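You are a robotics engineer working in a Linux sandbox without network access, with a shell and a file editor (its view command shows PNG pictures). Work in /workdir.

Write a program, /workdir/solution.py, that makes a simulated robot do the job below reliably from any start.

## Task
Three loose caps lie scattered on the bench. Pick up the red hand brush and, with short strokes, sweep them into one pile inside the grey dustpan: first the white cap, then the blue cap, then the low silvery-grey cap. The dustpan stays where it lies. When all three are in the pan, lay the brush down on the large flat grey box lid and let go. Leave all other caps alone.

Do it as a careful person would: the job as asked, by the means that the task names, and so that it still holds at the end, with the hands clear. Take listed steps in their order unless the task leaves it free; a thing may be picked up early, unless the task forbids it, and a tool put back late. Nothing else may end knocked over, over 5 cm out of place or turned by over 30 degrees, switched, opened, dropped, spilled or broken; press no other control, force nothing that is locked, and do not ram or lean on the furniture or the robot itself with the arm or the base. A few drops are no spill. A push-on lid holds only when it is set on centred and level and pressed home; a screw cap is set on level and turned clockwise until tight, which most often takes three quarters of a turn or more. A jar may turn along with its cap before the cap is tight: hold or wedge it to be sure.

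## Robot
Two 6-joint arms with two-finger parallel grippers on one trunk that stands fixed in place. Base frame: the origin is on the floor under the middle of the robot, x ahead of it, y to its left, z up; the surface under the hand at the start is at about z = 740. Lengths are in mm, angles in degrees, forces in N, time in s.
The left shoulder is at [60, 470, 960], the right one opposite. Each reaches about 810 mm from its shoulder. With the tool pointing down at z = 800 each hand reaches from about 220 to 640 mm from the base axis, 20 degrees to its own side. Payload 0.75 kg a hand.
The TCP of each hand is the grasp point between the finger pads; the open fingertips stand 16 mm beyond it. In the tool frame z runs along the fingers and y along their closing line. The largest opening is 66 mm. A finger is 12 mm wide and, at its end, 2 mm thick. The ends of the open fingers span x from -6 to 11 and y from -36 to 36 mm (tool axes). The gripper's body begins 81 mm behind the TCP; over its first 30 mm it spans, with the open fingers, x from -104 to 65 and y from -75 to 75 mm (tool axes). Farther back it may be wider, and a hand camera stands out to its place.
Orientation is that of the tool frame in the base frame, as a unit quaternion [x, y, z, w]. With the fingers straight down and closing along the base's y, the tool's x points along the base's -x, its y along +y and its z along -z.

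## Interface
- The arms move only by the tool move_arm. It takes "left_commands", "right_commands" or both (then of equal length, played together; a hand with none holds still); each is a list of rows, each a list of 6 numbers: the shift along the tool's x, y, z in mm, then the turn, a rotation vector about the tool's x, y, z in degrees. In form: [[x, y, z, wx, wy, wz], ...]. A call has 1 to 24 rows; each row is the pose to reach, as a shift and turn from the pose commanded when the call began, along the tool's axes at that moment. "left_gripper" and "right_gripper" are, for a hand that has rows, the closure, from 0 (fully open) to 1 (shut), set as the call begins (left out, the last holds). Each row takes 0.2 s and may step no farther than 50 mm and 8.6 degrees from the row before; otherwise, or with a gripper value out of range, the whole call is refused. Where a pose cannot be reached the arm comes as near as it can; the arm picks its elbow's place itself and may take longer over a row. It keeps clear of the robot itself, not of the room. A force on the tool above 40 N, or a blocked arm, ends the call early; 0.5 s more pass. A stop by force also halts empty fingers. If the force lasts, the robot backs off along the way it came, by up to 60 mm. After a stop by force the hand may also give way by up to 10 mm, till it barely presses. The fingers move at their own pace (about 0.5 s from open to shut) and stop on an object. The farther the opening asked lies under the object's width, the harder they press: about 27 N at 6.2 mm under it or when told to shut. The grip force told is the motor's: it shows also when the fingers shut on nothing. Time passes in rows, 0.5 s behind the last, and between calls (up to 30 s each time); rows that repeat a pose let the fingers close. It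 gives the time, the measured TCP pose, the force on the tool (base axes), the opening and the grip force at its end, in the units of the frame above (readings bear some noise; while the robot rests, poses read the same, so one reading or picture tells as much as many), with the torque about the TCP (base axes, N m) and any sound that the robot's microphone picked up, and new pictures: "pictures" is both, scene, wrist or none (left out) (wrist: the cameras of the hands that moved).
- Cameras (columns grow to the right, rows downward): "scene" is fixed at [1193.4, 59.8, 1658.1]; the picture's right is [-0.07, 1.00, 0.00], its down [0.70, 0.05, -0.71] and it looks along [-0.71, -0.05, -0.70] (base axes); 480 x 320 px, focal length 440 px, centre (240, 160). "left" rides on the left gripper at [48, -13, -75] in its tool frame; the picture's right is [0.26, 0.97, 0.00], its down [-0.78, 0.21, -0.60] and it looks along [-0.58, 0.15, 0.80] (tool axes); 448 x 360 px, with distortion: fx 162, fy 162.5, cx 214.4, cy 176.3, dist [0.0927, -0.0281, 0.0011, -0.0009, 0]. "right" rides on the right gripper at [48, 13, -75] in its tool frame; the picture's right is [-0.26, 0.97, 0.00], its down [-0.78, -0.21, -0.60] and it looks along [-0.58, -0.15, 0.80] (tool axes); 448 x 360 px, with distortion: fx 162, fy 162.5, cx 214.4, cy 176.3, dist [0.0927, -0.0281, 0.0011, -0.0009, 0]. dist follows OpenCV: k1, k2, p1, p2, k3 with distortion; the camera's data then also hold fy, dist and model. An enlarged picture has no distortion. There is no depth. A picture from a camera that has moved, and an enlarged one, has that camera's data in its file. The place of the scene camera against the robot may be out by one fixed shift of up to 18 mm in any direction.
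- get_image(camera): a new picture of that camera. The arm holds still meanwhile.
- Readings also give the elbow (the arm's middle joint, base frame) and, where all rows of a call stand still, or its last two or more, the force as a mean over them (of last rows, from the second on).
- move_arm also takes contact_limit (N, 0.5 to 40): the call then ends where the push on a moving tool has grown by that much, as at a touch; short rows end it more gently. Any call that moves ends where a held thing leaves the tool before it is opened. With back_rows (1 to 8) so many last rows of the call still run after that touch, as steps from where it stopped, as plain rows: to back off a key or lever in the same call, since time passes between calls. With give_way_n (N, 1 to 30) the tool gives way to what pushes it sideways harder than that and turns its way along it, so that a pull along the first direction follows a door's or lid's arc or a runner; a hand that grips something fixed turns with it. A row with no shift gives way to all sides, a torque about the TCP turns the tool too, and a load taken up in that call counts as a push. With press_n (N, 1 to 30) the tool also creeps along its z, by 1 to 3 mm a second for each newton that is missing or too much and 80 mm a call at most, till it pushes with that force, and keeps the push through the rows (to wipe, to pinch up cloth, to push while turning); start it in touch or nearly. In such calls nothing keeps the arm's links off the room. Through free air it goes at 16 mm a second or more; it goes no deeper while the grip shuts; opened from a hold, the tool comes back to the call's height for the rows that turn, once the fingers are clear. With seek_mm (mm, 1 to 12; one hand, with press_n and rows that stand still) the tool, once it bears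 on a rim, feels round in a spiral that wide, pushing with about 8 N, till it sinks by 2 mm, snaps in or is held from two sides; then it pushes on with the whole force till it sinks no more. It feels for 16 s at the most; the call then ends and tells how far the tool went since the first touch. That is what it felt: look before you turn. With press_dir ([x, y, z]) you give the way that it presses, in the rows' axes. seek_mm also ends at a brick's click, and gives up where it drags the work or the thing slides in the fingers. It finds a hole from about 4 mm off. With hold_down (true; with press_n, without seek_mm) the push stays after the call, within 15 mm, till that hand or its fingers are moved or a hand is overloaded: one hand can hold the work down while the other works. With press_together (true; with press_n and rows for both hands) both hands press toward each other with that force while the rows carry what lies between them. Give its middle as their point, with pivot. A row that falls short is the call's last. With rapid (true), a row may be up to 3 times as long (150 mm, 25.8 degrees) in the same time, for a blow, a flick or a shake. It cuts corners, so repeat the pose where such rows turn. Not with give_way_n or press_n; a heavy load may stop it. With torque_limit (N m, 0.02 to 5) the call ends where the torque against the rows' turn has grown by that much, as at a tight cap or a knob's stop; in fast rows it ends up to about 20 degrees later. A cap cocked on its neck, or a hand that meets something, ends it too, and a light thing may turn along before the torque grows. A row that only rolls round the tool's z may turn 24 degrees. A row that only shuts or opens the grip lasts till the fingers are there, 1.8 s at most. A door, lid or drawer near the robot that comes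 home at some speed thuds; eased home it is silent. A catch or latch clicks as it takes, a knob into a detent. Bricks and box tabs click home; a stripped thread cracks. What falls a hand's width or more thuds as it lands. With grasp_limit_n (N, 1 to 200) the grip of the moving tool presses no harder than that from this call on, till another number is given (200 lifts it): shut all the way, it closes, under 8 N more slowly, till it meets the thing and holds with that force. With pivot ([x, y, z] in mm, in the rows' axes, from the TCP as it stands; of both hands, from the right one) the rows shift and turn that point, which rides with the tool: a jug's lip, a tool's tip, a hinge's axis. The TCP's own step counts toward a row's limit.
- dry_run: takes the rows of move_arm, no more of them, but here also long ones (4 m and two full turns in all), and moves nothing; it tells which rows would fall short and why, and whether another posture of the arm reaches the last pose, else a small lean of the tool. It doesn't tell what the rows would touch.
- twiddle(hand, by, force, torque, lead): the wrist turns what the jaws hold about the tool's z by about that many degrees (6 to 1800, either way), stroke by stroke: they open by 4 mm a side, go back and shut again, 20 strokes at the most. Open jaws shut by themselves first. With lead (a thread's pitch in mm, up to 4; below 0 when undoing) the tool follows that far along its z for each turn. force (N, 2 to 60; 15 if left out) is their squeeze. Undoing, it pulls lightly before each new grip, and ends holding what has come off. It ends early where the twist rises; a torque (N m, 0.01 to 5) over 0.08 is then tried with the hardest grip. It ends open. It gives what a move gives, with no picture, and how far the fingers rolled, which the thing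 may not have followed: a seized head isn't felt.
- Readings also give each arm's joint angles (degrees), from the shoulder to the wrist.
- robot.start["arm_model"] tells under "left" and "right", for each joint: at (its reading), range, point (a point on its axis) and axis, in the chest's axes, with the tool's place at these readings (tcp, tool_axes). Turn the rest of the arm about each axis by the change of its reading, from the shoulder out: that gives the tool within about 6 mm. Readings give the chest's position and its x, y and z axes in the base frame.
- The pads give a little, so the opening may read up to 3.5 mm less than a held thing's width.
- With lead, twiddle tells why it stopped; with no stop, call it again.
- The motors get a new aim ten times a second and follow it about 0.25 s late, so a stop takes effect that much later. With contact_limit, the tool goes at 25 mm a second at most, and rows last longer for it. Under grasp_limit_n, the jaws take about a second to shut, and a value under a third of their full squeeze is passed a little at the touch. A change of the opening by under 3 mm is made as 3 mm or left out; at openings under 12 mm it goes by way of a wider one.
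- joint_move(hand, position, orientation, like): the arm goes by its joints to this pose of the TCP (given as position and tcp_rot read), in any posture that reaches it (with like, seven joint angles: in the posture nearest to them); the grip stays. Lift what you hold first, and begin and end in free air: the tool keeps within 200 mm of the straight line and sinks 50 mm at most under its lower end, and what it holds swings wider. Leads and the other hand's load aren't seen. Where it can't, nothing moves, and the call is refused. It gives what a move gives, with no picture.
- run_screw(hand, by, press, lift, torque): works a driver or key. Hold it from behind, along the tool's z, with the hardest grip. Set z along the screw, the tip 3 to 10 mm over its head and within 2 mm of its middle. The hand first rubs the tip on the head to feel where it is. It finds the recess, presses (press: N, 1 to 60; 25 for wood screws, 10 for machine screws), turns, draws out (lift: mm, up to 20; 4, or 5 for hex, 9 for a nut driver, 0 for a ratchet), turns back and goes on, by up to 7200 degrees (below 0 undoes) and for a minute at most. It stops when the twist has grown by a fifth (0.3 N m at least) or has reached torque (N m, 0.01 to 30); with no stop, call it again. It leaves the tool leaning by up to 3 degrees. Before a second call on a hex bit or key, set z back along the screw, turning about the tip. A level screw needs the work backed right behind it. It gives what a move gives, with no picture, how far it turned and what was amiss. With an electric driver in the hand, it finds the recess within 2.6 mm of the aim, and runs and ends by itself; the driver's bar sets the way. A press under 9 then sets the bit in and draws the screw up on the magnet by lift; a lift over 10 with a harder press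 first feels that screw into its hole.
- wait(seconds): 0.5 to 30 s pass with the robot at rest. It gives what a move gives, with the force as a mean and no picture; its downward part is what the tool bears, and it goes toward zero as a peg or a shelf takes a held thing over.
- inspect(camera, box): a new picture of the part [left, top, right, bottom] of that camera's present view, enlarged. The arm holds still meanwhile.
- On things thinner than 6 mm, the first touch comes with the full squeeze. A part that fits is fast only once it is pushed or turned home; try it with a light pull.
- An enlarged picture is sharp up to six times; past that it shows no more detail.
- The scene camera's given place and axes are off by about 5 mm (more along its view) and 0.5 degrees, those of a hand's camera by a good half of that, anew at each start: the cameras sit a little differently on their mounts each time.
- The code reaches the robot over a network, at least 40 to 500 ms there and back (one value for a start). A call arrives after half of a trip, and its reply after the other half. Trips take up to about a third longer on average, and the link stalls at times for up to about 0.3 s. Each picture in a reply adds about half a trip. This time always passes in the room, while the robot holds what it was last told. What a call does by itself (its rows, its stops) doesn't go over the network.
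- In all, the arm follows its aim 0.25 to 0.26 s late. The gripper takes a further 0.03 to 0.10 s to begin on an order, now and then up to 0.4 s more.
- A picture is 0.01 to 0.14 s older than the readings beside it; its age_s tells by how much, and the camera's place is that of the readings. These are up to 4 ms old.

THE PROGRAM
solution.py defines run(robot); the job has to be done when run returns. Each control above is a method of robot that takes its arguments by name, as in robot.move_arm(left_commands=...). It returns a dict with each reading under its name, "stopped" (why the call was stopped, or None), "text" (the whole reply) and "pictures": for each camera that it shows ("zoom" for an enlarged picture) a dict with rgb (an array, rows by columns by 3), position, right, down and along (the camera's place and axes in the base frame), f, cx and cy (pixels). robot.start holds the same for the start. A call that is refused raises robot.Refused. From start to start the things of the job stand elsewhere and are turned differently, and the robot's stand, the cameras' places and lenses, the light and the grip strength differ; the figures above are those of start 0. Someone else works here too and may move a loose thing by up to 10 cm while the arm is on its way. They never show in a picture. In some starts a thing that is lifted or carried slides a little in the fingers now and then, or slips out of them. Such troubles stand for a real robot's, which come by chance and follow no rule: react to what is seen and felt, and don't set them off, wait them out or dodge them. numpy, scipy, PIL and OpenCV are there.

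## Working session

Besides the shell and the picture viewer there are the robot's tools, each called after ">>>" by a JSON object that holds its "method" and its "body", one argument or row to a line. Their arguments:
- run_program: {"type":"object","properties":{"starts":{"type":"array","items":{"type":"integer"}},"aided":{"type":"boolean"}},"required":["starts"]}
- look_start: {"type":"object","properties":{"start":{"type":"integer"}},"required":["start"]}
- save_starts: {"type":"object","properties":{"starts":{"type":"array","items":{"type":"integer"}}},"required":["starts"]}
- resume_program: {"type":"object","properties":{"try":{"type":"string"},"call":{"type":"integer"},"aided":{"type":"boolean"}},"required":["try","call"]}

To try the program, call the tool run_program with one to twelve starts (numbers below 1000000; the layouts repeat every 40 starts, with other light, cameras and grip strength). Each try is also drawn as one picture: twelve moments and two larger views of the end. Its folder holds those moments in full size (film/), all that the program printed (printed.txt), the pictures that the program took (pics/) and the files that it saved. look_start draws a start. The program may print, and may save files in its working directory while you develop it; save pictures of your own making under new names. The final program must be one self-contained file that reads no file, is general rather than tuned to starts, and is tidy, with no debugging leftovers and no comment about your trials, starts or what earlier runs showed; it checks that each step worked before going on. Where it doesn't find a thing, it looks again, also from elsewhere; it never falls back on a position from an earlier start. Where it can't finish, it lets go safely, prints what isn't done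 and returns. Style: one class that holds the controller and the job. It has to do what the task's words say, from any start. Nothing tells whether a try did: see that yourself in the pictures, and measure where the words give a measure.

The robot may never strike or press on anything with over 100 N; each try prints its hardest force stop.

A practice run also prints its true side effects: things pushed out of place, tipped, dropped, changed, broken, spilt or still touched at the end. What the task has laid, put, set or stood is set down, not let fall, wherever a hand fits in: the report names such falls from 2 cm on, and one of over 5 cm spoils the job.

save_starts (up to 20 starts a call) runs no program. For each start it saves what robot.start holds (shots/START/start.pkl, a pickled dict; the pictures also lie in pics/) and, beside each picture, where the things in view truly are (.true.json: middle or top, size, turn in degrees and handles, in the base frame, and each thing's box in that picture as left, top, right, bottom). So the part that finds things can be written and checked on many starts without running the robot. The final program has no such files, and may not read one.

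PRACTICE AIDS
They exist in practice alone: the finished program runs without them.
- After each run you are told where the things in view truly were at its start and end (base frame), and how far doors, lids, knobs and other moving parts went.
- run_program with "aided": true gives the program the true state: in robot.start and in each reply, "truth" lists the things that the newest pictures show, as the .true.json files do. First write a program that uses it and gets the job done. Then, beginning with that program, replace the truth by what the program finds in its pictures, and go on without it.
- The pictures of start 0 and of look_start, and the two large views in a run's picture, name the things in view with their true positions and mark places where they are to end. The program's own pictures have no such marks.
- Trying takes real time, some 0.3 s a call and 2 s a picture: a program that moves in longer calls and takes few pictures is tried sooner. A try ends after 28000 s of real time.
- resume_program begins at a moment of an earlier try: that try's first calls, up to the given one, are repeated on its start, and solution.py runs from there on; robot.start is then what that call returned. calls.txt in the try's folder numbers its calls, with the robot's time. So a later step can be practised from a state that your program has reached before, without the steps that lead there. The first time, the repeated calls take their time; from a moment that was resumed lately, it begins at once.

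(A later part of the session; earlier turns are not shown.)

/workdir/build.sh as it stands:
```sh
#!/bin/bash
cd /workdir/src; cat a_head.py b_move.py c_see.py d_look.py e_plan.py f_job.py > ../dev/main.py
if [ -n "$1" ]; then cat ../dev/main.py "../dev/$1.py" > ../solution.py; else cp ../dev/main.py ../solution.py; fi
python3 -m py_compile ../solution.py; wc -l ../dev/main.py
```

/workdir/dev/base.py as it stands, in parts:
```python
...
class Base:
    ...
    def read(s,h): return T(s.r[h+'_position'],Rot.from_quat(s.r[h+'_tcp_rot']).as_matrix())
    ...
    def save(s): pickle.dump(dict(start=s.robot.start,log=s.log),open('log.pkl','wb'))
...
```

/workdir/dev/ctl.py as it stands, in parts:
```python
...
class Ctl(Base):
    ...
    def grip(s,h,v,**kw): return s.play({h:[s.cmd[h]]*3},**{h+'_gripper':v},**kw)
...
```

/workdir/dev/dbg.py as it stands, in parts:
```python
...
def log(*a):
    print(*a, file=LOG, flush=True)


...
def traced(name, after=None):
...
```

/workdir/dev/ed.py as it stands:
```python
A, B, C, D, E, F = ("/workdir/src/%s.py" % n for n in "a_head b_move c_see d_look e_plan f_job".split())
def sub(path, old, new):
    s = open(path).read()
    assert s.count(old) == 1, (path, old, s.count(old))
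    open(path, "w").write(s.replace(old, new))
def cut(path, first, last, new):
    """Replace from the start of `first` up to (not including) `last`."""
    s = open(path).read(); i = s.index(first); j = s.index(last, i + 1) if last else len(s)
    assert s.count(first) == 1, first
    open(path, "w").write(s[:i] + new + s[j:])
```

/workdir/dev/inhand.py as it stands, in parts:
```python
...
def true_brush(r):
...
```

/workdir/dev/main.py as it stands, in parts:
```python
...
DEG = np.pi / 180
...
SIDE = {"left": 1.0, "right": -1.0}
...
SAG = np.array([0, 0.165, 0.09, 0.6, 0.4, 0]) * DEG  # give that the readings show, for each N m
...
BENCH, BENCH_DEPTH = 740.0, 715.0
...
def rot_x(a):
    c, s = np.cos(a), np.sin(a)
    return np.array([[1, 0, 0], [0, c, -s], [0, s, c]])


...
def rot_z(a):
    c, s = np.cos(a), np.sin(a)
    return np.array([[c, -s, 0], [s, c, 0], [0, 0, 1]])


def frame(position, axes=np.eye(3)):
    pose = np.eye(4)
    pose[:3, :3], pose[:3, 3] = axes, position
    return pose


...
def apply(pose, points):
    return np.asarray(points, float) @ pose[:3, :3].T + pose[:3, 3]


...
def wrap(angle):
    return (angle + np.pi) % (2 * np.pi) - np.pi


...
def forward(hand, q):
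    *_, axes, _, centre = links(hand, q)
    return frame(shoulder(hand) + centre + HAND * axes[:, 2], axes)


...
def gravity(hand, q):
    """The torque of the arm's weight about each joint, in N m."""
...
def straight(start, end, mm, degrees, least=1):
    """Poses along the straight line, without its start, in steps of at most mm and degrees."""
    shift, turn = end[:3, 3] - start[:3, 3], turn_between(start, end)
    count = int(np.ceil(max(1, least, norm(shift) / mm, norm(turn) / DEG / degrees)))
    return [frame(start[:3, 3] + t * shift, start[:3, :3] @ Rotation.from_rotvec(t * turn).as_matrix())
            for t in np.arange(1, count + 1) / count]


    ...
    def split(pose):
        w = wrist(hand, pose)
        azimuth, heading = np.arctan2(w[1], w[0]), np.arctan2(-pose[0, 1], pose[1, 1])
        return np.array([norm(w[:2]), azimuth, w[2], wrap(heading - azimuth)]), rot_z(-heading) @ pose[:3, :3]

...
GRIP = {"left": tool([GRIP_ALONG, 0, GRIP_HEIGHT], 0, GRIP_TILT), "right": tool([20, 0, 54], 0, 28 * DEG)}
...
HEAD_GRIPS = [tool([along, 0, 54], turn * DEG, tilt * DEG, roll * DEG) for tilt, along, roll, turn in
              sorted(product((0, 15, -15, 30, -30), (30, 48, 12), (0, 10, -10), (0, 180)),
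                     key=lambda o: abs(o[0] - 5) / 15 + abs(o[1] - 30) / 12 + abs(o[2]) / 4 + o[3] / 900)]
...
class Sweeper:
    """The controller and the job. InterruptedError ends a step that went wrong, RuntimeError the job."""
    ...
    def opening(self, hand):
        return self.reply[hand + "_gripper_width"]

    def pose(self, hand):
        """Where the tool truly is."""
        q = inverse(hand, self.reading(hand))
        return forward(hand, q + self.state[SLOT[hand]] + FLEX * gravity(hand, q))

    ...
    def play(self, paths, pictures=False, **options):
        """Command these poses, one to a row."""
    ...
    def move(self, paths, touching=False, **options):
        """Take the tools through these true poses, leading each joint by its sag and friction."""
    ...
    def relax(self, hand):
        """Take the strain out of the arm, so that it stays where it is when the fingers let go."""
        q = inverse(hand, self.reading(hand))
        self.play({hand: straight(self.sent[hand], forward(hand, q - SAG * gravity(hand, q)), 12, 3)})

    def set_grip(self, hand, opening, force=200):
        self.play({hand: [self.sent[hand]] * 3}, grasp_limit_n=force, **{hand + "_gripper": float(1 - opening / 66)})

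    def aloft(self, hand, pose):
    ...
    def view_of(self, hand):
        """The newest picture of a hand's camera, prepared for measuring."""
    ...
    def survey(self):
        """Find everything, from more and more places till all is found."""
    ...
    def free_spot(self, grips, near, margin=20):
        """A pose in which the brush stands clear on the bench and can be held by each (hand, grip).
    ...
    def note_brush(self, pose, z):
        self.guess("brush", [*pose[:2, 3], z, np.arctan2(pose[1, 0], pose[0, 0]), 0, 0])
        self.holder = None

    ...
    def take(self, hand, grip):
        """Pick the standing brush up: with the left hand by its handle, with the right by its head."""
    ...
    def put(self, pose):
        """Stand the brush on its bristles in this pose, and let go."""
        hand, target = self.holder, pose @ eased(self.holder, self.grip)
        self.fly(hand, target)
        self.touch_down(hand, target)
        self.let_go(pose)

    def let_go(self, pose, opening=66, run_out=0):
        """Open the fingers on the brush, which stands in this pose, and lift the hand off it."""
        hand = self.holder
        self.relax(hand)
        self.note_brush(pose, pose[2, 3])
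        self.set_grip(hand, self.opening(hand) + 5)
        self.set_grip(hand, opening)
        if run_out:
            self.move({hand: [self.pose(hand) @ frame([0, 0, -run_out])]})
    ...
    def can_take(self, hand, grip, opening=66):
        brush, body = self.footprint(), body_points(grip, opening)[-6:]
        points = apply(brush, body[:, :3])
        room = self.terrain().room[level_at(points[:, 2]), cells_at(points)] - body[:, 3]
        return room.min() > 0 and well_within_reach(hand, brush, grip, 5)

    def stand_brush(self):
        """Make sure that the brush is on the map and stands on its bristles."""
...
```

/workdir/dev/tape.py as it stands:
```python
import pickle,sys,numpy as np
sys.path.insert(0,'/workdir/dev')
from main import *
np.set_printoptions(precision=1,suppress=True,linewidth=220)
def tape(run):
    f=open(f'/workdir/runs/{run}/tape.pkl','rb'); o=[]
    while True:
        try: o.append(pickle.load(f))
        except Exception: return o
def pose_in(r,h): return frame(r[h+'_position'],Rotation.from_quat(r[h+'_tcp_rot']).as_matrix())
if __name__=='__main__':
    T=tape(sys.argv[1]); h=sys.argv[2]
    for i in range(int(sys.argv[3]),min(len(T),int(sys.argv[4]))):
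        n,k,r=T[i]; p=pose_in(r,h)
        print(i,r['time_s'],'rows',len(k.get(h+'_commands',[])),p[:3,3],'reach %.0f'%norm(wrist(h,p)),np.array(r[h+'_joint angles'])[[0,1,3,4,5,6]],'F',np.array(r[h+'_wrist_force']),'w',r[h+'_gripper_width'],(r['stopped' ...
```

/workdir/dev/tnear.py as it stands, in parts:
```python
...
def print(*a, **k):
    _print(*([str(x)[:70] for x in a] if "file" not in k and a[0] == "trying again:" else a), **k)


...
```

```bash
cd /workdir && for s in 445 458 475; do echo $s; grep "@@\|STOPPED\|raised" runs/074_start$s/log.txt | sed 's/in pan frame.*est/est/' | cut -c1-150; done
```

```text
445
[12 47s] clasp @@ right w 35.4 true tilt 2 yaw -87 centre z 39 handle z 63 est r0 p1 handle err [ 0. -1.  2.]
[29 82s] clasp @@ left w 21.3 true tilt 0 yaw -13 centre z 39 handle z 62 est r0 p1 handle err [-3. -8.  1.]
@@ DROP 43 340
[45 116s] find_brush @@ true tilt 177 yaw -98 centre z 30 handle z 11 est r180 p3 handle err [ 1. -8. -2.]
[45 116s] plan_laying @@ left lean 0 at [271.7 276.7]
[49 130s] clasp @@ left w 21.9 true tilt 177 yaw -98 centre z 30 handle z 11 est r180 p3 handle err [ 2. -8. -1.]
[57 148s] hang_and_lay @@
[59 156s] find_brush @@ true tilt 0 yaw 91 centre z 39 handle z 63 est r0 p2 handle err [-3. -5.  2.]
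[63 166s] clasp @@ left w 21.9 true tilt 2 yaw 90 centre z 39 handle z 63 est r0 p2 handle err [ 4. -5.  3.]
[74 186s] put raised a pose was out of reach
@@ DROP 74 330
[82 198s] put raised a pose was out of reach
@@ DROP 82 322
[87 206s] put raised a pose was out of reach
@@ DROP 87 314
458
[12 44s] clasp @@ right w 35.6 true tilt 3 yaw 75 centre z 39 handle z 63 est r0 p2 handle err [ 4. -3.  1.]
[26 72s] clasp raised the brush isn't where it was
[26 72s] take raised the brush isn't where it was
[29 82s] find_brush @@ true tilt 90 yaw -95 centre z 18 handle z 18 est r-90 p1 handle err [-0. -3.  0.]
[33 94s] clasp @@ right w 30.6 true tilt 89 yaw -97 centre z 18 handle z 18 est r-90 p1 handle err [-7. -4. -1.]
[39 105s] roll_over @@ True
[42 115s] find_brush @@ true tilt 157 yaw -97 centre z 34 handle z 15 est r180 p3 handle err [-0. -3. -3.]
[42 115s] plan_laying @@ left lean 0 at [ 408.4 -140.7]
[47 134s] clasp @@ left w 27.5 true tilt 156 yaw -97 centre z 34 handle z 15 est r180 p2 handle err [-0. -2. -4.]
[55 154s] hang_and_lay @@
[57 160s] find_brush @@ true tilt 0 yaw 0 centre z 39 handle z 63 est r0 p2 handle err [ 1. -0.  3.]
[62 173s] clasp @@ left w 21.6 true tilt 0 yaw -1 centre z 39 handle z 63 est r0 p2 handle err [-1. -1.  3.]
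[71 188s] put raised a pose was out of reach
@@ DROP 71 340
[79 200s] put raised a pose was out of reach
@@ DROP 79 330
[87 211s] put raised a pose was out of reach
@@ DROP 87 322
[95 223s] put raised a pose was out of reach
@@ DROP 95 314
475
[12 51s] clasp @@ right w 35.5 true tilt 0 yaw 106 centre z 39 handle z 63 est r0 p2 handle err [-4.  1.  2.]
[29 90s] clasp @@ left w 21.4 true tilt 0 yaw -90 centre z 39 handle z 63 est r0 p2 handle err [-3. -4.  2.]
[38 110s] put raised a pose was out of reach
@@ DROP 38 340
[45 124s] put raised a pose was out of reach
@@ DROP 45 330
[52 138s] put raised a pose was out of reach
@@ DROP 52 322
[58 150s] put raised a pose was out of reach
@@ DROP 58 314
```

```bash
cd /workdir/dev && python3 inhand.py 074_start458 right 9 27; python3 tape.py 074_start458 right 11 25; python3 inhand.py 074_start445 right 10 25
```

```text
9 38s brush [ 245.9 -210.   740. ] pitch roll [-0.   0.1] | in hand ypr [ 79.2  -9.8 -38.8] grip at [-42.6 -42.6 234.5] w 66.0 pic
10 41s brush [ 245.9 -210.   740. ] pitch roll [-0.   0.1] | in hand ypr [ -0.3 -40.2   0.6] grip at [ 27.4   6.5 121. ] w 66.0 
11 43s brush [ 245.9 -210.   740. ] pitch roll [-0.   0.1] | in hand ypr [ -0.4 -39.9   0.6] grip at [26.6  7.  54.2] w 66.0 
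12 44s brush [ 242.  -208.5  740.1] pitch roll [-0.  -3.1] | in hand ypr [ -1.3 -39.9  -1.9] grip at [26.  -1.1 53.8] w 35.6 
13 46s brush [ 242.4 -207.7  846.1] pitch roll [ 0.  -3.7] | in hand ypr [ -1.3 -39.9  -2.4] grip at [26.3  0.2 53.8] w 35.6 
14 52s brush [ 338.  -137.8  844.1] pitch roll [ 0.3 -3. ] | in hand ypr [ -1.3 -39.6  -2.3] grip at [30.6 -1.3 54.1] w 35.6 
15 53s brush [ 335.9 -135.8  768.1] pitch roll [ 0.2 -3.1] | in hand ypr [ -1.4 -39.5  -2.5] grip at [31.7 -1.2 53.7] w 35.6 
16 54s brush [ 335.9 -136.8  767.1] pitch roll [ 0.2 -3.1] | in hand ypr [ -1.4 -39.6  -2.5] grip at [31.1 -1.5 54. ] w 35.9 
17 56s brush [ 335.9 -136.8  749.1] pitch roll [ 0.2 -3.1] | in hand ypr [ -1.1 -39.5  -2.7] grip at [31.1 -1.2 54. ] w 35.9 
18 57s brush [ 335.3 -137.   743.1] pitch roll [ 0. -4.] | in hand ypr [ -0.9 -39.6  -3.6] grip at [31.5 -2.1 54.4] w 35.9 
19 58s brush [ 336.9 -137.   740.1] pitch roll [-0.  -3.1] | in hand ypr [ -1.2 -39.8  -2.6] grip at [31.2 -1.4 54.4] w 35.9 
20 59s brush [ 339.9 -136.   740.1] pitch roll [-0.  -3.1] | in hand ypr [ -0.9 -40.3  -3.3] grip at [31.8 -1.2 54.2] w 35.9 
21 60s brush [ 340.  -136.   740.1] pitch roll [ 0.1 -2.9] | in hand ypr [ -0.2 -40.1  -3.5] grip at [31.7 -1.8 54.2] w 35.9 
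22 62s brush [ 336.2 -135.9  740.6] pitch roll [  0. -10.] | in hand ypr [ -0.9 -40.1 -10.3] grip at [32.2 -3.8 53.9] w 40.9 
23 63s brush [ 336.8 -136.   742.1] pitch roll [ -0.  -22.9] | in hand ypr [ -0.1 -40.2 -23.7] grip at [ 32. -16.  50.] w 66.0 
24 64s brush [ 339.2 -126.3  758. ] pitch roll [ -0. -90.] | in hand ypr [ -7.4 -40.2 -86.2] grip at [  38.2 -106.1    8.2] w 66.0 
25 68s brush [ 339.2 -126.3  758. ] pitch roll [ -0. -90.] | in hand ypr [-78.2  -8.9 -51.6] grip at [ 410.7 -342.6   30. ] w 66.0 
26 72s brush [ 339.2 -126.3  758. ] pitch roll [ -0. -90.] | in hand ypr [-78.2  -8.9 -51.7] grip at [ 411.5 -344.3   30. ] w 66.0 pic
11 42.9 rows 6 [ 247.  -184.   794.1] reach 344 [ 56.   18.5 122.1   2.1  39.6 -23.5] F [2.1 3.7 5.9] w 66.0 
12 44.3 rows 3 [ 248.2 -184.6  793.7] reach 343 [ 55.9  18.5 122.2   1.9  39.3 -23.5] F [ 5.8  5.7 11.5] w 35.6 
13 46.1 rows 6 [ 245.7 -181.6  899.9] reach 370 [ 56.3   5.1 115.9   1.8  59.1 -22.9] F [ -8.1 -12.1  -4.5] w 35.6 
14 51.5 rows 24 [ 339.3 -170.   898. ] reach 434 [ 46.1  16.5  99.9   2.2  63.9 131.4] F [-11.5 -11.6  -4. ] w 35.6 
15 53.3 rows 6 [ 338.  -170.   821.4] reach 415 [ 46.5  24.1 104.8   1.9  51.4 131.9] F [1.9 3.7 4. ] w 35.6 
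16 54.4 rows 3 [ 337.8 -170.3  820.7] reach 414 [ 46.5  24.2 104.9   1.9  51.3 131.9] F [2.5 3.5 3.8] w 35.9 
17 55.6 rows 3 [ 338.2 -170.6  802.6] reach 412 [ 46.4  26.3 105.5   1.9  48.5 132.1] F [2.8 4.6 3.4] w 35.9 
18 56.8 rows 3 [ 337.7 -171.   797.2] reach 412 [ 46.4  27.1 105.6   1.9  48.  132. ] F [-2.4 -1.8  3.3] w 35.9 
19 58.0 rows 3 [ 339.1 -170.7  794.2] reach 412 [ 46.3  27.5 105.6   1.9  47.3 132. ] F [1.8 0.7 8.1] w 35.9 
20 59.2 rows 3 [ 342.3 -170.4  793.9] reach 412 [ 46.   27.5 105.6   1.9  46.5 132. ] F [ 3.8  1.1 13.7] w 35.9 
21 60.1 rows 2 [ 341.9 -170.3  793.9] reach 412 [ 46.   27.5 105.6   2.   46.6 131.9] F [ 2.2  3.9 -0.6] w 35.9 
22 61.5 rows 3 [ 342.5 -170.8  794. ] reach 412 [ 46.   27.5 105.6   1.7  46.6 132.2] F [ 0.  -0.4 -1.4] w 40.9 
23 62.9 rows 3 [ 342.5 -170.6  794.1] reach 412 [ 46.   27.5 105.6   1.8  46.6 132.1] F [-0.9 -1.2 -2.3] w 66.0 
24 64.5 rows 5 [ 344.1 -167.   863.9] reach 426 [ 46.1  19.9 101.9   1.9  57.6 132. ] F [-2.3 -2.9 -8.5] w 66.0 
10 44s brush [ 254. -257.  740.] pitch roll [0. 0.] | in hand ypr [  0.3 -39.7  -0.2] grip at [ 31.8  -6.7 124.7] w 65.9 
11 46s brush [ 254. -257.  740.] pitch roll [0. 0.] | in hand ypr [  1.6 -39.8  -0.8] grip at [31.9 -7.9 56.8] w 65.9 
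12 47s brush [ 250.3 -257.9  740. ] pitch roll [0.  1.9] | in hand ypr [  1.  -39.8   1.4] grip at [31.4 -2.3 56.7] w 35.4 
13 49s brush [ 250.9 -256.8  846. ] pitch roll [ 0.4 -1.6] | in hand ypr [  2.7 -39.8  -3.3] grip at [31.9 -5.2 55.6] w 35.4 
14 52s brush [377.3 -96.7 843. ] pitch roll [0.  1.9] | in hand ypr [  1.6 -40.    1. ] grip at [30.7 -2.7 56.9] w 35.4 
15 54s brush [378.4 -96.7 765. ] pitch roll [-0.1  2. ] | in hand ypr [  1.1 -40.2   1.7] grip at [31.6 -2.1 57.6] w 35.4 
16 55s brush [378.3 -96.7 764. ] pitch roll [0.  1.9] | in hand ypr [  1.1 -40.1   1.5] grip at [31.4 -2.1 57.3] w 35.9 
17 56s brush [378.4 -95.5 745. ] pitch roll [-0.   2.3] | in hand ypr [  1.5 -40.3   1.7] grip at [31.6 -2.8 58.1] w 35.9 
18 58s brush [378.3 -96.7 741. ] pitch roll [0. 2.] | in hand ypr [  1.3 -40.2   1.5] grip at [31.5 -2.  57.2] w 35.9 
19 59s brush [378.3 -95.7 740. ] pitch roll [0. 2.] | in hand ypr [  1.3 -40.1   1.3] grip at [31.8 -2.5 57.4] w 35.9 
20 60s brush [379.3 -93.6 740. ] pitch roll [0.  2.1] | in hand ypr [  1.4 -39.9   0.8] grip at [31.4 -2.9 57.3] w 35.9 
21 62s brush [379.3 -93.6 740. ] pitch roll [-0.  2.] | in hand ypr [  1.4 -39.9   0.7] grip at [31.4 -2.9 57.5] w 35.9 
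22 63s brush [379. -97. 740.] pitch roll [-0.  0.] | in hand ypr [  2.3 -39.9  -1.9] grip at [30.9 -1.9 57.5] w 40.8 
23 64s brush [379. -97. 740.] pitch roll [-0.  0.] | in hand ypr [  2.3 -39.9  -1.9] grip at [30.9 -1.9 57.6] w 65.9 
24 66s brush [379. -97. 740.] pitch roll [-0.  0.] | in hand ypr [  2.2 -39.9  -2. ] grip at [ 31.1  -1.  128.3] w 65.9 
```

```bash
cd /workdir/dev && cat > creep.py <<'EOF'
from inhand import *
import glob
rows=[]
for run in sorted(glob.glob("/workdir/runs/0[4-9]*/tape.pkl")):
    run=run.split("/")[-2]
    if int(run[:3])<int(sys.argv[1]): continue
    try: T=tape(run)
    except Exception: continue
    for i in range(2,len(T)-3):
      for h in SIDE:
        if T[i-1][2].get("holder")==h and T[i][2].get("holder") is None and T[i][1].get(h+"_gripper",0)>0.3 and len(T[i][1][h+"_commands"])==3:
            k=i-2
            while len(T[k][1].get(h+"_commands",[]))<=4 and i-k<12: k-=1
            tb=[true_brush(T[j][2]) for j in range(k,i+3)]
            if None in tb or abs(wrap(tb[0][1][2]))>1 or abs(tb[-5][1][1])>0.2: continue
            P=[pose_in(T[j][2],h) for j in range(k,i)]
            end=tb[-4][0]; zend=min(b[0][2,3] for b in tb[:-3])
            zs=[apply(b[0],(60,0,0))[2] for b in tb[:-3]]
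            first=next(j for j,z in enumerate(zs) if z<=min(zs)+1.3)
            y=end[:3,1]
            creep=(P[-1][:3,3]-P[first][:3,3])@y; before=(P[first][:3,3]-P[max(first-1,0)][:3,3])@y
            rolls=[wrap(b[1][2])/DEG for b in tb[-4:]]
            rows.append((run,h,T[i-1][2][h+'_gripper_width'],creep,before,len(P)-first,*rolls))
pickle.dump(rows,open("/tmp/creep.pkl","wb"))
for h in SIDE:
    R=[r for r in rows if r[1]==h]; print(h,len(R),"topples",sum(abs(r[-1])>15 for r in R))
    print(" |creep| pct",np.percentile([abs(r[3]) for r in R],[50,80,90,97,100]))
    for r in R:
        if abs(r[-1])>15 or abs(r[3])>3: print(" ",r[0],"w %.1f creep %5.1f before %5.1f steps %d roll %4.0f %4.0f %4.0f %4.0f"%r[2:])
EOF
OMP_NUM_THREADS=1 timeout 570 python3 creep.py 56
```

```text
left 274 topples 3
 |creep| pct [1.  2.3 3.3 4.4 7.6]
  056_start281 w 18.7 creep   4.9 before   0.6 steps 9 roll   -5    2   -1   -0
  056_start281 w 21.8 creep   3.4 before   0.5 steps 3 roll    1    0    0    0
  056_start281 w 21.8 creep   4.8 before  -0.5 steps 3 roll    0    0    0    0
  056_start282 w 21.8 creep   3.8 before  -0.1 steps 3 roll    3   -0    0    0
  056_start285 w 21.9 creep  -3.3 before   1.5 steps 3 roll    0    0    0    0
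  056_start285 w 21.9 creep  -3.1 before   0.9 steps 3 roll   -0   -0   -0   -0
  056_start285 w 21.9 creep   3.4 before  -2.5 steps 4 roll    1    0    0    0
  056_start294 w 21.8 creep   3.3 before  -0.5 steps 3 roll   -1    0   -0   -0
  057_start117 w 21.8 creep   3.4 before  -0.5 steps 7 roll    1   -0   -0   -0
  057_start117 w 21.8 creep   3.6 before   0.1 steps 3 roll    1   -1    0    0
  057_start84 w 21.8 creep  -3.1 before  -1.1 steps 3 roll   -0   -1   -0   -0
  057_start84 w 21.8 creep  -3.7 before  -0.5 steps 6 roll   -0    0    0    0
  057_start84 w 21.8 creep   3.8 before   2.1 steps 8 roll    1   -0   -0   -0
  057_start84 w 21.8 creep   3.2 before  -0.2 steps 4 roll    1   -1   -0   -0
  057_start84 w 21.8 creep  -3.1 before  -0.9 steps 3 roll    0   -0   -0   -0
  058_start280 w 22.8 creep   0.0 before  -0.1 steps 1 roll  -56  -90  -90  -90
  062_start117 w 21.8 creep   5.1 before   1.2 steps 3 roll    1    2    0    0
  062_start157 w 21.8 creep  -3.5 before   1.2 steps 3 roll    0    1    0    0
  062_start44 w 22.0 creep   4.2 before  -0.3 steps 4 roll   -1    0    0    0
  062_start84 w 21.8 creep  -4.8 before   0.0 steps 4 roll   -1   -0   -0   -0
  062_start84 w 21.8 creep   4.4 before  -0.3 steps 5 roll   -1    0    0    0
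  063_start302 w 21.9 creep   3.6 before  -0.5 steps 9 roll   -1    0    0    0
  063_start305 w 21.8 creep   4.1 before  -0.4 steps 4 roll   -0    0    0    0
  063_start306 w 21.8 creep   3.7 before   0.8 steps 4 roll    1   -1    0    0
  063_start306 w 21.8 creep   4.2 before   2.4 steps 3 roll    1   -1    0    0
  063_start307 w 21.8 creep   4.2 before   1.6 steps 4 roll    1   -1    0    0
  063_start309 w 21.8 creep   4.4 before  -0.7 steps 3 roll    0    0    0    0
  067_start401 w 21.9 creep   4.9 before   1.5 steps 4 roll   -1   -0   -0   -0
  067_start401 w 21.8 creep   4.2 before   1.9 steps 3 roll   -1   -0   -0   -0
  067_start404 w 18.8 creep   7.6 before   2.0 steps 9 roll   -5   -1   -1    0
  067_start404 w 21.8 creep   4.3 before   1.6 steps 3 roll    0    0    0    0
  067_start404 w 18.5 creep   4.0 before   1.9 steps 8 roll   -5    0    0    0
  067_start404 w 18.5 creep   2.4 before   1.2 steps 9 roll   -5   31   90   90
  067_start404 w 18.5 creep   5.1 before   0.2 steps 9 roll   -3   -0   -0   -0
  074_start445 w 21.9 creep   1.2 before   2.9 steps 3 roll    9   11 -180 -180
right 290 topples 19
 |creep| pct [ 1.4  2.9  4.5  8.5 13.1]
  056_start280 w 32.9 creep  -6.1 before   2.5 steps 4 roll   -5    0    0    0
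  056_start281 w 35.7 creep   4.0 before  -1.1 steps 4 roll   -2   -0   -0   -0
  056_start286 w 33.7 creep   4.7 before  -0.3 steps 4 roll    1   -2   -0   -0
  056_start288 w 35.5 creep   3.9 before  -1.8 steps 3 roll    1   -1    0    0
  056_start289 w 32.3 creep  -3.5 before   0.2 steps 3 roll    2    2   -0   -0
  056_start291 w 35.6 creep  -3.4 before   0.4 steps 3 roll   -1    0    0    0
  056_start293 w 33.4 creep  -3.2 before   0.1 steps 3 roll    1    2   -0   -0
  056_start294 w 33.7 creep   6.3 before  -1.7 steps 3 roll   -2   -9  -23  179
  057_start157 w 35.4 creep  -0.2 before   0.1 steps 2 roll   -1   -9  -22 -142
  058_start117 w 34.8 creep   1.9 before  -2.4 steps 4 roll    2   21   90   90
  058_start157 w 35.4 creep   3.2 before  -2.2 steps 4 roll   -1   -2    0    0
  058_start157 w 35.0 creep  -1.7 before  -0.1 steps 4 roll   -8  -14  -26 -180
  058_start157 w 35.8 creep   3.9 before  -3.2 steps 3 roll    0   -0   -0   -0
  058_start280 w 31.5 creep   5.7 before   0.3 steps 7 roll   -7  -10   -9  -90
  058_start286 w 34.0 creep   0.1 before  -1.1 steps 4 roll    1   -9  -22  180
  058_start289 w 33.6 creep   6.6 before  -0.4 steps 4 roll   -3   -3   -0   -0
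  058_start289 w 33.3 creep   1.1 before  -0.3 steps 4 roll    2   11   26  151
  058_start289 w 29.4 creep   3.2 before  -1.5 steps 7 roll    2    0    0    0
  058_start289 w 34.6 creep  -0.6 before  -0.1 steps 4 roll   -2  -13  -26 -180
  058_start293 w 33.6 creep   0.9 before  -0.0 steps 4 roll    1    9   23  180
  058_start294 w 35.6 creep  -2.7 before   1.1 steps 5 roll   -0  -11  -23 -180
  059_start157 w 35.5 creep   4.9 before   0.0 steps 12 roll   -0   -0   -0   -0
  059_start157 w 35.5 creep -12.0 before   0.0 steps 12 roll    0   -0   -0   -0
  059_start157 w 35.5 creep   6.7 before   0.0 steps 12 roll    1    0    0    0
  059_start157 w 35.5 creep  -3.4 before   0.0 steps 12 roll   -1   -8  -22   -2
  059_start157 w 35.5 creep   5.2 before   0.0 steps 11 roll   -2   -0   89   89
  059_start280 w 35.7 creep  -6.7 before   0.0 steps 12 roll    0    0    0    0
  059_start280 w 35.7 creep   4.6 before   0.0 steps 12 roll   -1   -0   -0   -1
  059_start280 w 35.7 creep  -0.5 before   0.0 steps 12 roll    0    0    8   90
  059_start289 w 35.5 creep  -8.1 before   0.0 steps 12 roll    1    9   21   12
  059_start289 w 36.8 creep  -3.0 before   0.0 steps 12 roll   11   12   24   90
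  059_start294 w 35.7 creep   6.5 before   0.0 steps 12 roll   -1   -0   -0   -0
  059_start294 w 35.8 creep -11.2 before   0.0 steps 12 roll   -0    1   -0   -0
  059_start294 w 35.6 creep  11.1 before   0.0 steps 12 roll   -0    0    1    0
  059_start294 w 35.6 creep  -5.3 before   0.0 steps 12 roll   -1   -0   -0    0
  059_start294 w 35.5 creep   0.0 before   0.0 steps 12 roll    1    3  179  179
  060_start157 w 35.4 creep -11.9 before  -0.6 steps 4 roll   -1    5    5    5
  060_start280 w 35.7 creep  -6.1 before   0.0 steps 12 roll    1    0   -0    0
  060_start280 w 35.7 creep   8.9 before   0.0 steps 12 roll   -1    7    3   -0
  060_start280 w 35.7 creep   3.9 before   0.0 steps 12 roll   -0   -1   -2   -0
  060_start280 w 35.7 creep -11.6 before   0.0 steps 12 roll    1    3   11   22
  060_start289 w 33.3 creep -13.1 before  -0.3 steps 5 roll   -3   10    9   25
  060_start294 w 35.5 creep  -9.5 before   1.8 steps 4 roll   -2   -1    4   -0
  060_start294 w 35.7 creep   7.2 before   0.0 steps 12 roll   -1    0    0    0
  060_start294 w 35.6 creep  -4.8 before   0.0 steps 12 roll    0    0    0    0
  060_start294 w 35.6 creep  10.9 before   0.0 steps 12 roll   -0   -0   -0   -0
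  061_start117 w 35.9 creep   3.5 before  -2.4 steps 3 roll   -0   -0   -0   -0
  061_start117 w 35.9 creep  -3.3 before   0.8 steps 3 roll   -0    1    0    0
  061_start157 w 35.8 creep   4.5 before   3.1 steps 4 roll   -1   -0   -0   -0
  061_start157 w 35.8 creep  -3.1 before   1.2 steps 3 roll   -0   -0   -0   -0
  061_start157 w 35.8 creep  -3.4 before  -0.1 steps 3 roll    0   -0   -0   -0
  061_start286 w 35.9 creep   3.2 before  -0.8 steps 3 roll   -1   -1    0    0
  061_start289 w 33.0 creep  -4.1 before   1.6 steps 4 roll    5    1   -0   -0
  061_start289 w 33.6 creep  -3.4 before  -1.0 steps 3 roll   -0    3   -0   -0
  061_start289 w 33.6 creep   5.5 before  -0.4 steps 4 roll   -1   -1   -0   -0
  061_start289 w 33.9 creep  -5.2 before   0.3 steps 3 roll    0    4   -0   -0
  061_start294 w 35.8 creep   4.8 before   1.1 steps 4 roll   -1   -0   -0   -0
  061_start294 w 34.3 creep  -1.1 before  -2.0 steps 3 roll    8   12   26   79
  062_start44 w 35.7 creep  -4.5 before   1.3 steps 4 roll   -1   -0   -0   -0
  062_start84 w 35.8 creep  -8.3 before   1.1 steps 4 roll   -1    1   -0   -0
  063_start301 w 34.3 creep   3.1 before   0.9 steps 4 roll   -8  -11  -25  179
  063_start306 w 33.1 creep  -4.0 before   0.3 steps 4 roll   -6   -1   -0   -0
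  063_start310 w 35.8 creep   4.5 before  -3.5 steps 4 roll    0   -2   -0   -0
  063_start312 w 32.5 creep  -3.9 before   1.1 steps 3 roll    1    2    0    0
  065_start329 w 35.8 creep   3.6 before   1.8 steps 3 roll    1   -0   -0   -0
  067_start402 w 35.6 creep  -3.8 before   0.6 steps 3 roll    1    2    0    0
  067_start408 w 35.6 creep  -3.8 before   0.2 steps 3 roll    0    3   -0   -0
  074_start458 w 35.9 creep   2.8 before   1.6 steps 3 roll   -3  -10  -23  -90
```

```bash
cd /workdir && ls runs/071_start403/pics | grep png | tail -8; python3 - <<'EOF'
from PIL import Image
import glob
fs = [f for f in sorted(glob.glob("/workdir/runs/071_start403/pics/*right.png"))][-3:]
im = Image.new("RGB", (448 * 3, 360))
for i, f in enumerate(fs): im.paste(Image.open(f).convert("RGB"), (448 * i, 0))
im.save("/workdir/pics/z.png"); print(fs)
EOF
```

```text
030_right.png
031_zoom.png
032_right.png
032_scene.png
033_right.png
033_scene.png
['/workdir/runs/071_start403/pics/030_right.png', '/workdir/runs/071_start403/pics/032_right.png', '/workdir/runs/071_start403/pics/033_right.png']
```

View /workdir/pics/z.png

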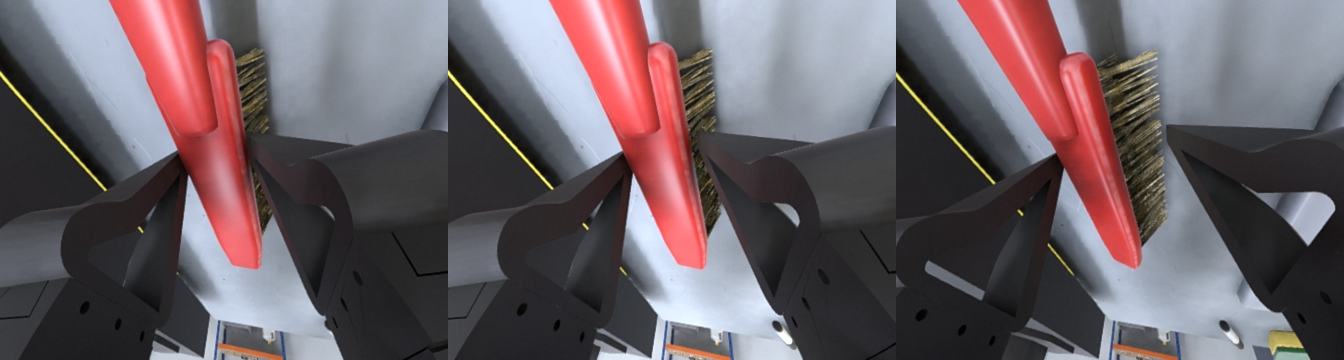

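```bash
cd /workdir/dev && diff dbg.py tputr.py; cat > /tmp/e3.py <<'EOF'
import sys; sys.path.insert(0,'/workdir/dev')
from ed import *
sub(B, """        self.play({hand: straight(self.sent[hand], forward(hand, q - SAG * gravity(hand, q)), 12, 3)})
""", """        self.play({hand: straight(self.sent[hand], forward(hand, q - SAG * gravity(hand, q)), 12, 3)}, pictures=True)
""")
sub(B, """    def set_grip(self, hand, opening, force=200):
        self.play({hand: [self.sent[hand]] * 3}, grasp_limit_n=force, **{hand + "_gripper": float(1 - opening / 66)})
""", """    def set_grip(self, hand, opening, force=200, pictures=False):
        closure = {hand + "_gripper": float(1 - opening / 66)}
        self.play({hand: [self.sent[hand]] * 3}, pictures, grasp_limit_n=force, **closure)
""")
sub(F, """        self.let_go(pose)

    def let_go(self, pose, opening=66, run_out=0):
        \"\"\"Open the fingers on the brush, which stands in this pose, and lift the hand off it.\"\"\"
        hand = self.holder
        self.relax(hand)
        self.note_brush(pose, pose[2, 3])
        self.set_grip(hand, self.opening(hand) + 5)
        self.set_grip(hand, opening)
""", """        self.let_go(pose, by_head=hand == "right")

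    def red_column(self, hand):
        \"\"\"The column in which the newest picture shows the brush, just beyond the fingertips.\"\"\"
        weights = (self.view_of(hand).red[70:150] > 0.25).sum(0) + 1e-6
        return np.average(np.arange(len(weights)), weights=weights)

    def let_go(self, pose, opening=66, run_out=0, by_head=False):
        \"\"\"Open the fingers on the brush, which stands in this pose, and lift the hand off it.

        If the head follows a finger as it opens, the brush is toppling; that finger pushes it back upright.
        \"\"\"
        hand, width = self.holder, self.opening(self.holder)
        self.relax(hand)
        self.note_brush(pose, pose[2, 3])
        held = self.red_column(hand)
        for _ in range(4):
            self.set_grip(hand, width + 5)
            self.set_grip(hand, opening, pictures=by_head)
            lean = self.red_column(hand) - held if by_head else 0
            if abs(lean) < 16:
                break
            self.move({hand: [self.pose(hand) @ frame([0, -5 * np.sign(lean), 0])] * 2}, touching=True)
""")
EOF
python3 /tmp/e3.py
```

```text
94c94
< traced("search_brush", lambda self, r, *a: f"{r} " + err(self, "brush"))
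---
> traced("search_brush", lambda self, r, *a: self.dbg)
116a117,132
> 
> 
> def work(self):
>     self.survey(); rng = np.random.default_rng(int(abs(self.reply["left_wrist_force"][0]) * 1000))
>     def cycle(k):
>         if not self.holder:
>             self.stand_brush()
>             grips = [g for g in [GRIP["right"]] * 4 + HEAD_GRIPS[:12] if self.can_take("right", g)]
>             self.take("right", grips[rng.integers(len(grips))])
>             self.grip = tipped(self.grip, rng.choice([0, 0, 4.5, -4.5]) * DEG)
>         near = frame([rng.uniform(300, 480), rng.uniform(-200, 0), BENCH], rot_z(rng.uniform(-0.5, 2)))
>         self.put(self.free_spot([("right", self.grip)], near))
>     for k in range(14):
>         try: cycle(k)
>         except InterruptedError as e: print("trying again:", e)
> Sweeper.work = work
```

```bash
cd /workdir/dev && python3 - <<'EOF'
s = open("dbg.py").read()
s += '''

def tilt(self):
    t = [t for t in self.robot.truth if t["name"] == "hand brush"]
    return t[0]["tilt"] if t else None


traced("red_column", lambda self, r, hand: f"## {hand} {r:.0f} tilt {tilt(self)}")


def work(self):
    self.survey(); rng = np.random.default_rng(int(abs(self.reply["left_wrist_force"][0]) * 1000))
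    def cycle(k):
        if not self.holder:
            self.stand_brush()
            pool = [GRIP["right"]] * 4 + HEAD_GRIPS[:14] if k % 3 else [g for g in HEAD_GRIPS if g[2, 1]][:12]
            grips = [g for g in pool if self.can_take("right", g)]
            g = grips[rng.integers(len(grips))]
            self.take("right", g)
            err = rng.choice([0, 4, -4, 6, -6]) if k % 3 else 0
            self.grip = frame(self.grip[:3, 3], rot_x(err * DEG) @ self.grip[:3, :3])
            log(f"## grip lean {np.arcsin(g[2, 1]) / DEG:.0f} turn {g[1, 1]:.0f} tilt {np.arcsin(g[0, 2]) / DEG:.0f} along {g[0, 3]:.0f} err {err}")
        near = frame([rng.uniform(300, 480), rng.uniform(-200, 0), BENCH], rot_z(rng.uniform(-0.5, 2)))
        self.put(self.free_spot([("right", self.grip)], near))
        log("## after", tilt(self))
    for k in range(14):
        try: cycle(k)
        except InterruptedError as e: print("trying again:", e)
Sweeper.work = work
'''
open("tputr.py", "w").write(s)
EOF
cd ..; ./build.sh tputr
```

```text
1756 ../dev/main.py
```

>>> {"method": "run_program", "body": {
  "starts": [414,419,428],
  "aided": true
}}

```text
start 414: the program ran to its end; ended at 628 s after 289 calls; force stops 0; side effects: none; picture: runs/075_start414/film.png
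truly, at the start (base frame, mm): hand brush middle [468.0, -232.0, 779.0], turned 86.0 degrees; ribbed cap middle [704.0, 195.0, 753.0], turned -164.0 degrees; dustpan middle [620.0, 456.0, 772.0], turned 171.0 degrees; ribbed cap middle [450.0, 160.0, 753.0], turned -90.0 degrees; short-shot cap middle [271.0, 232.0, 748.0], turned -119.0 degrees; packing box lid middle [640.0, -140.0, 749.0], turned -90.0 degrees; right bench drawer middle [383.0, -250.0, 616.0], slid to 0.0 (shut 0.0, open 360.0)
truly, at the end (base frame, mm): hand brush middle [430.0, -86.0, 779.0], turned 91.0 degrees; ribbed cap middle [704.0, 195.0, 753.0], turned -164.0 degrees; dustpan middle [620.0, 456.0, 772.0], turned 171.0 degrees; ribbed cap middle [450.0, 160.0, 753.0], turned -90.0 degrees; packing box lid middle [640.0, -140.0, 749.0], turned -90.0 degrees; right bench drawer middle [383.0, -250.0, 616.0], slid to 0.0 (shut 0.0, open 360.0); spare wear plate middle [830.0, -170.0, 751.0], turned -90.0 degrees
truly, parts that move: right bench drawer slides from 0 (shut) to 360 (open) mm: 0 at the start, 0 to 0 on the way, 0 at the end; left bench drawer slides from 0 (shut) to 360 (open) mm: 0 at the start, 0 to 0 on the way, 0 at the end
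trying again: the brush isn't where it was
calls 289 swept 0 laid False wall 376

start 419: the program ran to its end; ended at 328 s after 132 calls; force stops 0; side effects: none; picture: runs/075_start419/film.png
truly, at the start (base frame, mm): hand brush middle [307.0, -340.0, 779.0], turned 63.0 degrees; ribbed cap middle [592.0, -39.0, 753.0], turned -86.0 degrees; dustpan middle [634.0, 250.0, 772.0], turned 161.0 degrees; ribbed cap middle [384.0, -22.0, 753.0], turned 124.0 degrees; short-shot cap middle [275.0, 93.0, 748.0], turned 26.0 degrees; packing box lid middle [590.0, -290.0, 749.0], turned -90.0 degrees
truly, at the end (base frame, mm): hand brush middle [361.0, 271.0, 779.0], turned 91.0 degrees; ribbed cap middle [592.0, -39.0, 753.0], turned -86.0 degrees; dustpan middle [634.0, 250.0, 772.0], turned 161.0 degrees; ribbed cap middle [225.0, 331.0, 769.0], turned -2.0 degrees; short-shot cap middle [270.0, 130.0, 748.0], turned 29.0 degrees; packing box lid middle [613.0, -288.0, 749.0], turned -94.0 degrees; marker pen middle [490.0, -650.0, 749.0], turned -70.0 degrees; sponge middle [590.0, -640.0, 756.0]
truly, parts that move: right bench drawer slides from 0 (shut) to 360 (open) mm: 0 at the start, 0 to 0 on the way, 0 at the end; mould cleaner spray button slides from 0 (shut) to 3 (open) mm: -0 at the start, -0 to -0 on the way, -0 at the end
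trying again: the brush isn't where it was
trying again: the brush left the hand
trying again: the brush isn't where it was
CRASH ['  File "numpy/random/_generator.pyx", line 677, in numpy.random._generator.Generator.integers', '  File "numpy/random/_bounded_integers.pyx", line 1334, in numpy.random._bounded_integers._rand_int64', 'ValueError: high <= 0']
calls 132 swept 0 laid False wall 281

start 428: the program ran to its end; ended at 578 s after 255 calls; force stops 0; side effects: none; picture: runs/075_start428/film.png
truly, at the start (base frame, mm): hand brush middle [325.0, -144.0, 779.0], turned 28.0 degrees; ribbed cap middle [650.0, 112.0, 753.0], turned -116.0 degrees; dustpan middle [607.0, 429.0, 772.0], turned -112.0 degrees; ribbed cap middle [405.0, 121.0, 753.0], turned 59.0 degrees; short-shot cap middle [313.0, 202.0, 748.0], turned -100.0 degrees; packing box lid middle [590.0, -190.0, 749.0], turned -90.0 degrees
truly, at the end (base frame, mm): hand brush middle [362.0, -93.0, 779.0], turned 90.0 degrees; ribbed cap middle [650.0, 112.0, 753.0], turned -116.0 degrees; dustpan middle [607.0, 429.0, 772.0], turned -112.0 degrees; ribbed cap middle [405.0, 121.0, 753.0], turned 59.0 degrees; short-shot cap middle [313.0, 202.0, 748.0], turned -100.0 degrees; packing box lid middle [590.0, -190.0, 749.0], turned -90.0 degrees
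truly, parts that move: mould release spray button slides from 0 (shut) to 3 (open) mm: -0 at the start, -0 to -0 on the way, -0 at the end; mould cleaner spray button slides from 0 (shut) to 3 (open) mm: -0 at the start, -0 to -0 on the way, -0 at the end; right bench drawer slides from 0 (shut) to 360 (open) mm: 0 at the start, 0 to 0 on the way, 0 at the end; left bench drawer slides from 0 (shut) to 360 (open) mm: 0 at the start, 0 to 0 on the way, 0 at the end
calls 255 swept 0 laid False wall 325
```

```bash
cd /workdir && for s in 414 419 428; do echo; echo $s; grep "##" runs/075_start$s/log.txt | sed 's/.*## //; s/^right //' | tr '\n' '|' | sed 's/grip/\ngrip/g'; done
```

```text
414

grip lean 10 turn -1 tilt 15 along 30 err 0|205 tilt 5|193 tilt 0|after 0|
grip lean 0 turn 1 tilt 15 along 12 err 4|195 tilt 3|203 tilt 0|after 0|
grip lean 0 turn 1 tilt 30 along 30 err -4|173 tilt 4|161 tilt 0|after 0|
grip lean -10 turn 1 tilt -15 along 30 err 0|203 tilt 6|207 tilt 0|after 0|
grip lean 0 turn 1 tilt 0 along 12 err 6|203 tilt 5|214 tilt 0|after 0|
grip lean 0 turn 1 tilt 28 along 20 err 4|181 tilt 5|196 tilt 0|after 0|
grip lean 10 turn -1 tilt -0 along 30 err 0|198 tilt 5|195 tilt 0|after 0|
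grip lean 0 turn 1 tilt 28 along 20 err -6|180 tilt 6|159 tilt 0|237 tilt 21|196 tilt 0|after 0|
grip lean 0 turn 1 tilt 15 along 48 err -4|195 tilt 5|190 tilt 0|after 0|
grip lean -10 turn 1 tilt 15 along 30 err 0|195 tilt 3|203 tilt 0|after 0|
grip lean 0 turn -1 tilt -0 along 12 err -4|201 tilt 6|203 tilt 0|after 0|
grip lean 0 turn 1 tilt 30 along 30 err -6|184 tilt 6|239 tilt 25|239 tilt 25|156 tilt 0|235 tilt 27|after 90|left 226 tilt 90|left 226 tilt 156|left 222 tilt 1|
grip lean 0 turn -1 tilt -15 along 30 err -6|194 tilt 6|149 tilt 23|198 tilt 0|after 0|
419

grip lean -10 turn 1 tilt 0 along 30 err 0|199 tilt 3|198 tilt 0|after 0|
grip lean 0 turn -1 tilt 15 along 30 err 6|202 tilt 6|189 tilt 0|after 0|
grip lean 0 turn 1 tilt 15 along 48 err 4|196 tilt 3|194 tilt 0|after 0|
grip lean -10 turn -1 tilt -0 along 30 err 0|198 tilt 5|171 tilt 25|141 tilt 90|135 tilt 90|129 tilt 90|after 90|left 231 tilt 157|left 222 tilt 1|
428

grip lean -10 turn 1 tilt 15 along 30 err 0|191 tilt 5|203 tilt 0|after 0|
grip lean 0 turn 1 tilt 0 along 48 err -6|199 tilt 6|185 tilt 0|after 0|
grip lean 0 turn 1 tilt 28 along 20 err -4|178 tilt 4|164 tilt 0|after 0|
grip lean -10 turn -1 tilt -0 along 30 err 0|198 tilt 4|207 tilt 0|after 0|
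grip lean 0 turn -1 tilt -0 along 48 err -6|199 tilt 8|167 tilt 23|204 tilt 0|after 0|
grip lean 0 turn -1 tilt -0 along 30 err 0|198 tilt 1|199 tilt 0|after 0|
grip lean 10 turn 1 tilt 0 along 30 err 0|197 tilt 14|236 tilt 24|186 tilt 0|after 0|
grip lean 0 turn 1 tilt 28 along 20 err 6|182 tilt 6|202 tilt 0|117 tilt 23|189 tilt 0|after 0|
grip lean 0 turn 1 tilt 28 along 20 err -6|173 tilt 5|244 tilt 21|157 tilt 0|after 0|
grip lean 10 turn 1 tilt 15 along 30 err 0|196 tilt 1|195 tilt 0|after 0|
grip lean 0 turn 1 tilt 28 along 20 err -6|169 tilt 8|247 tilt 23|176 tilt 0|after 0|
grip lean 0 turn -1 tilt -0 along 48 err 0|197 tilt 0|196 tilt 0|after 0|
grip lean -10 turn 1 tilt -15 along 30 err 0|202 tilt 2|207 tilt 0|after 0|
grip lean 0 turn -1 tilt -0 along 48 err -4|198 tilt 5|205 tilt 0|after 0|
```

```bash
cd /workdir; ls; cat build.sh; wc -l src/*.py; grep -n "red_column\|by_head" src/*.py
```

```text
__pycache__
build.sh
dev
pics
runs
shots
solution.py
src
src_051
src_053
src_056
src_062
src_065
start0
#!/bin/bash
cd /workdir/src; cat a_head.py b_move.py c_see.py d_look.py e_plan.py f_job.py > ../dev/main.py
if [ -n "$1" ]; then cat ../dev/main.py "../dev/$1.py" > ../solution.py; else cp ../dev/main.py ../solution.py; fi
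python3 -m py_compile ../solution.py; wc -l ../dev/main.py
  494 src/a_head.py
  158 src/b_move.py
  251 src/c_see.py
  225 src/d_look.py
  228 src/e_plan.py
  400 src/f_job.py
 1756 total
src/f_job.py:91:        self.let_go(pose, by_head=hand == "right")
src/f_job.py:93:    def red_column(self, hand):
src/f_job.py:98:    def let_go(self, pose, opening=66, run_out=0, by_head=False):
src/f_job.py:106:        held = self.red_column(hand)
src/f_job.py:109:            self.set_grip(hand, opening, pictures=by_head)
src/f_job.py:110:            lean = self.red_column(hand) - held if by_head else 0
```

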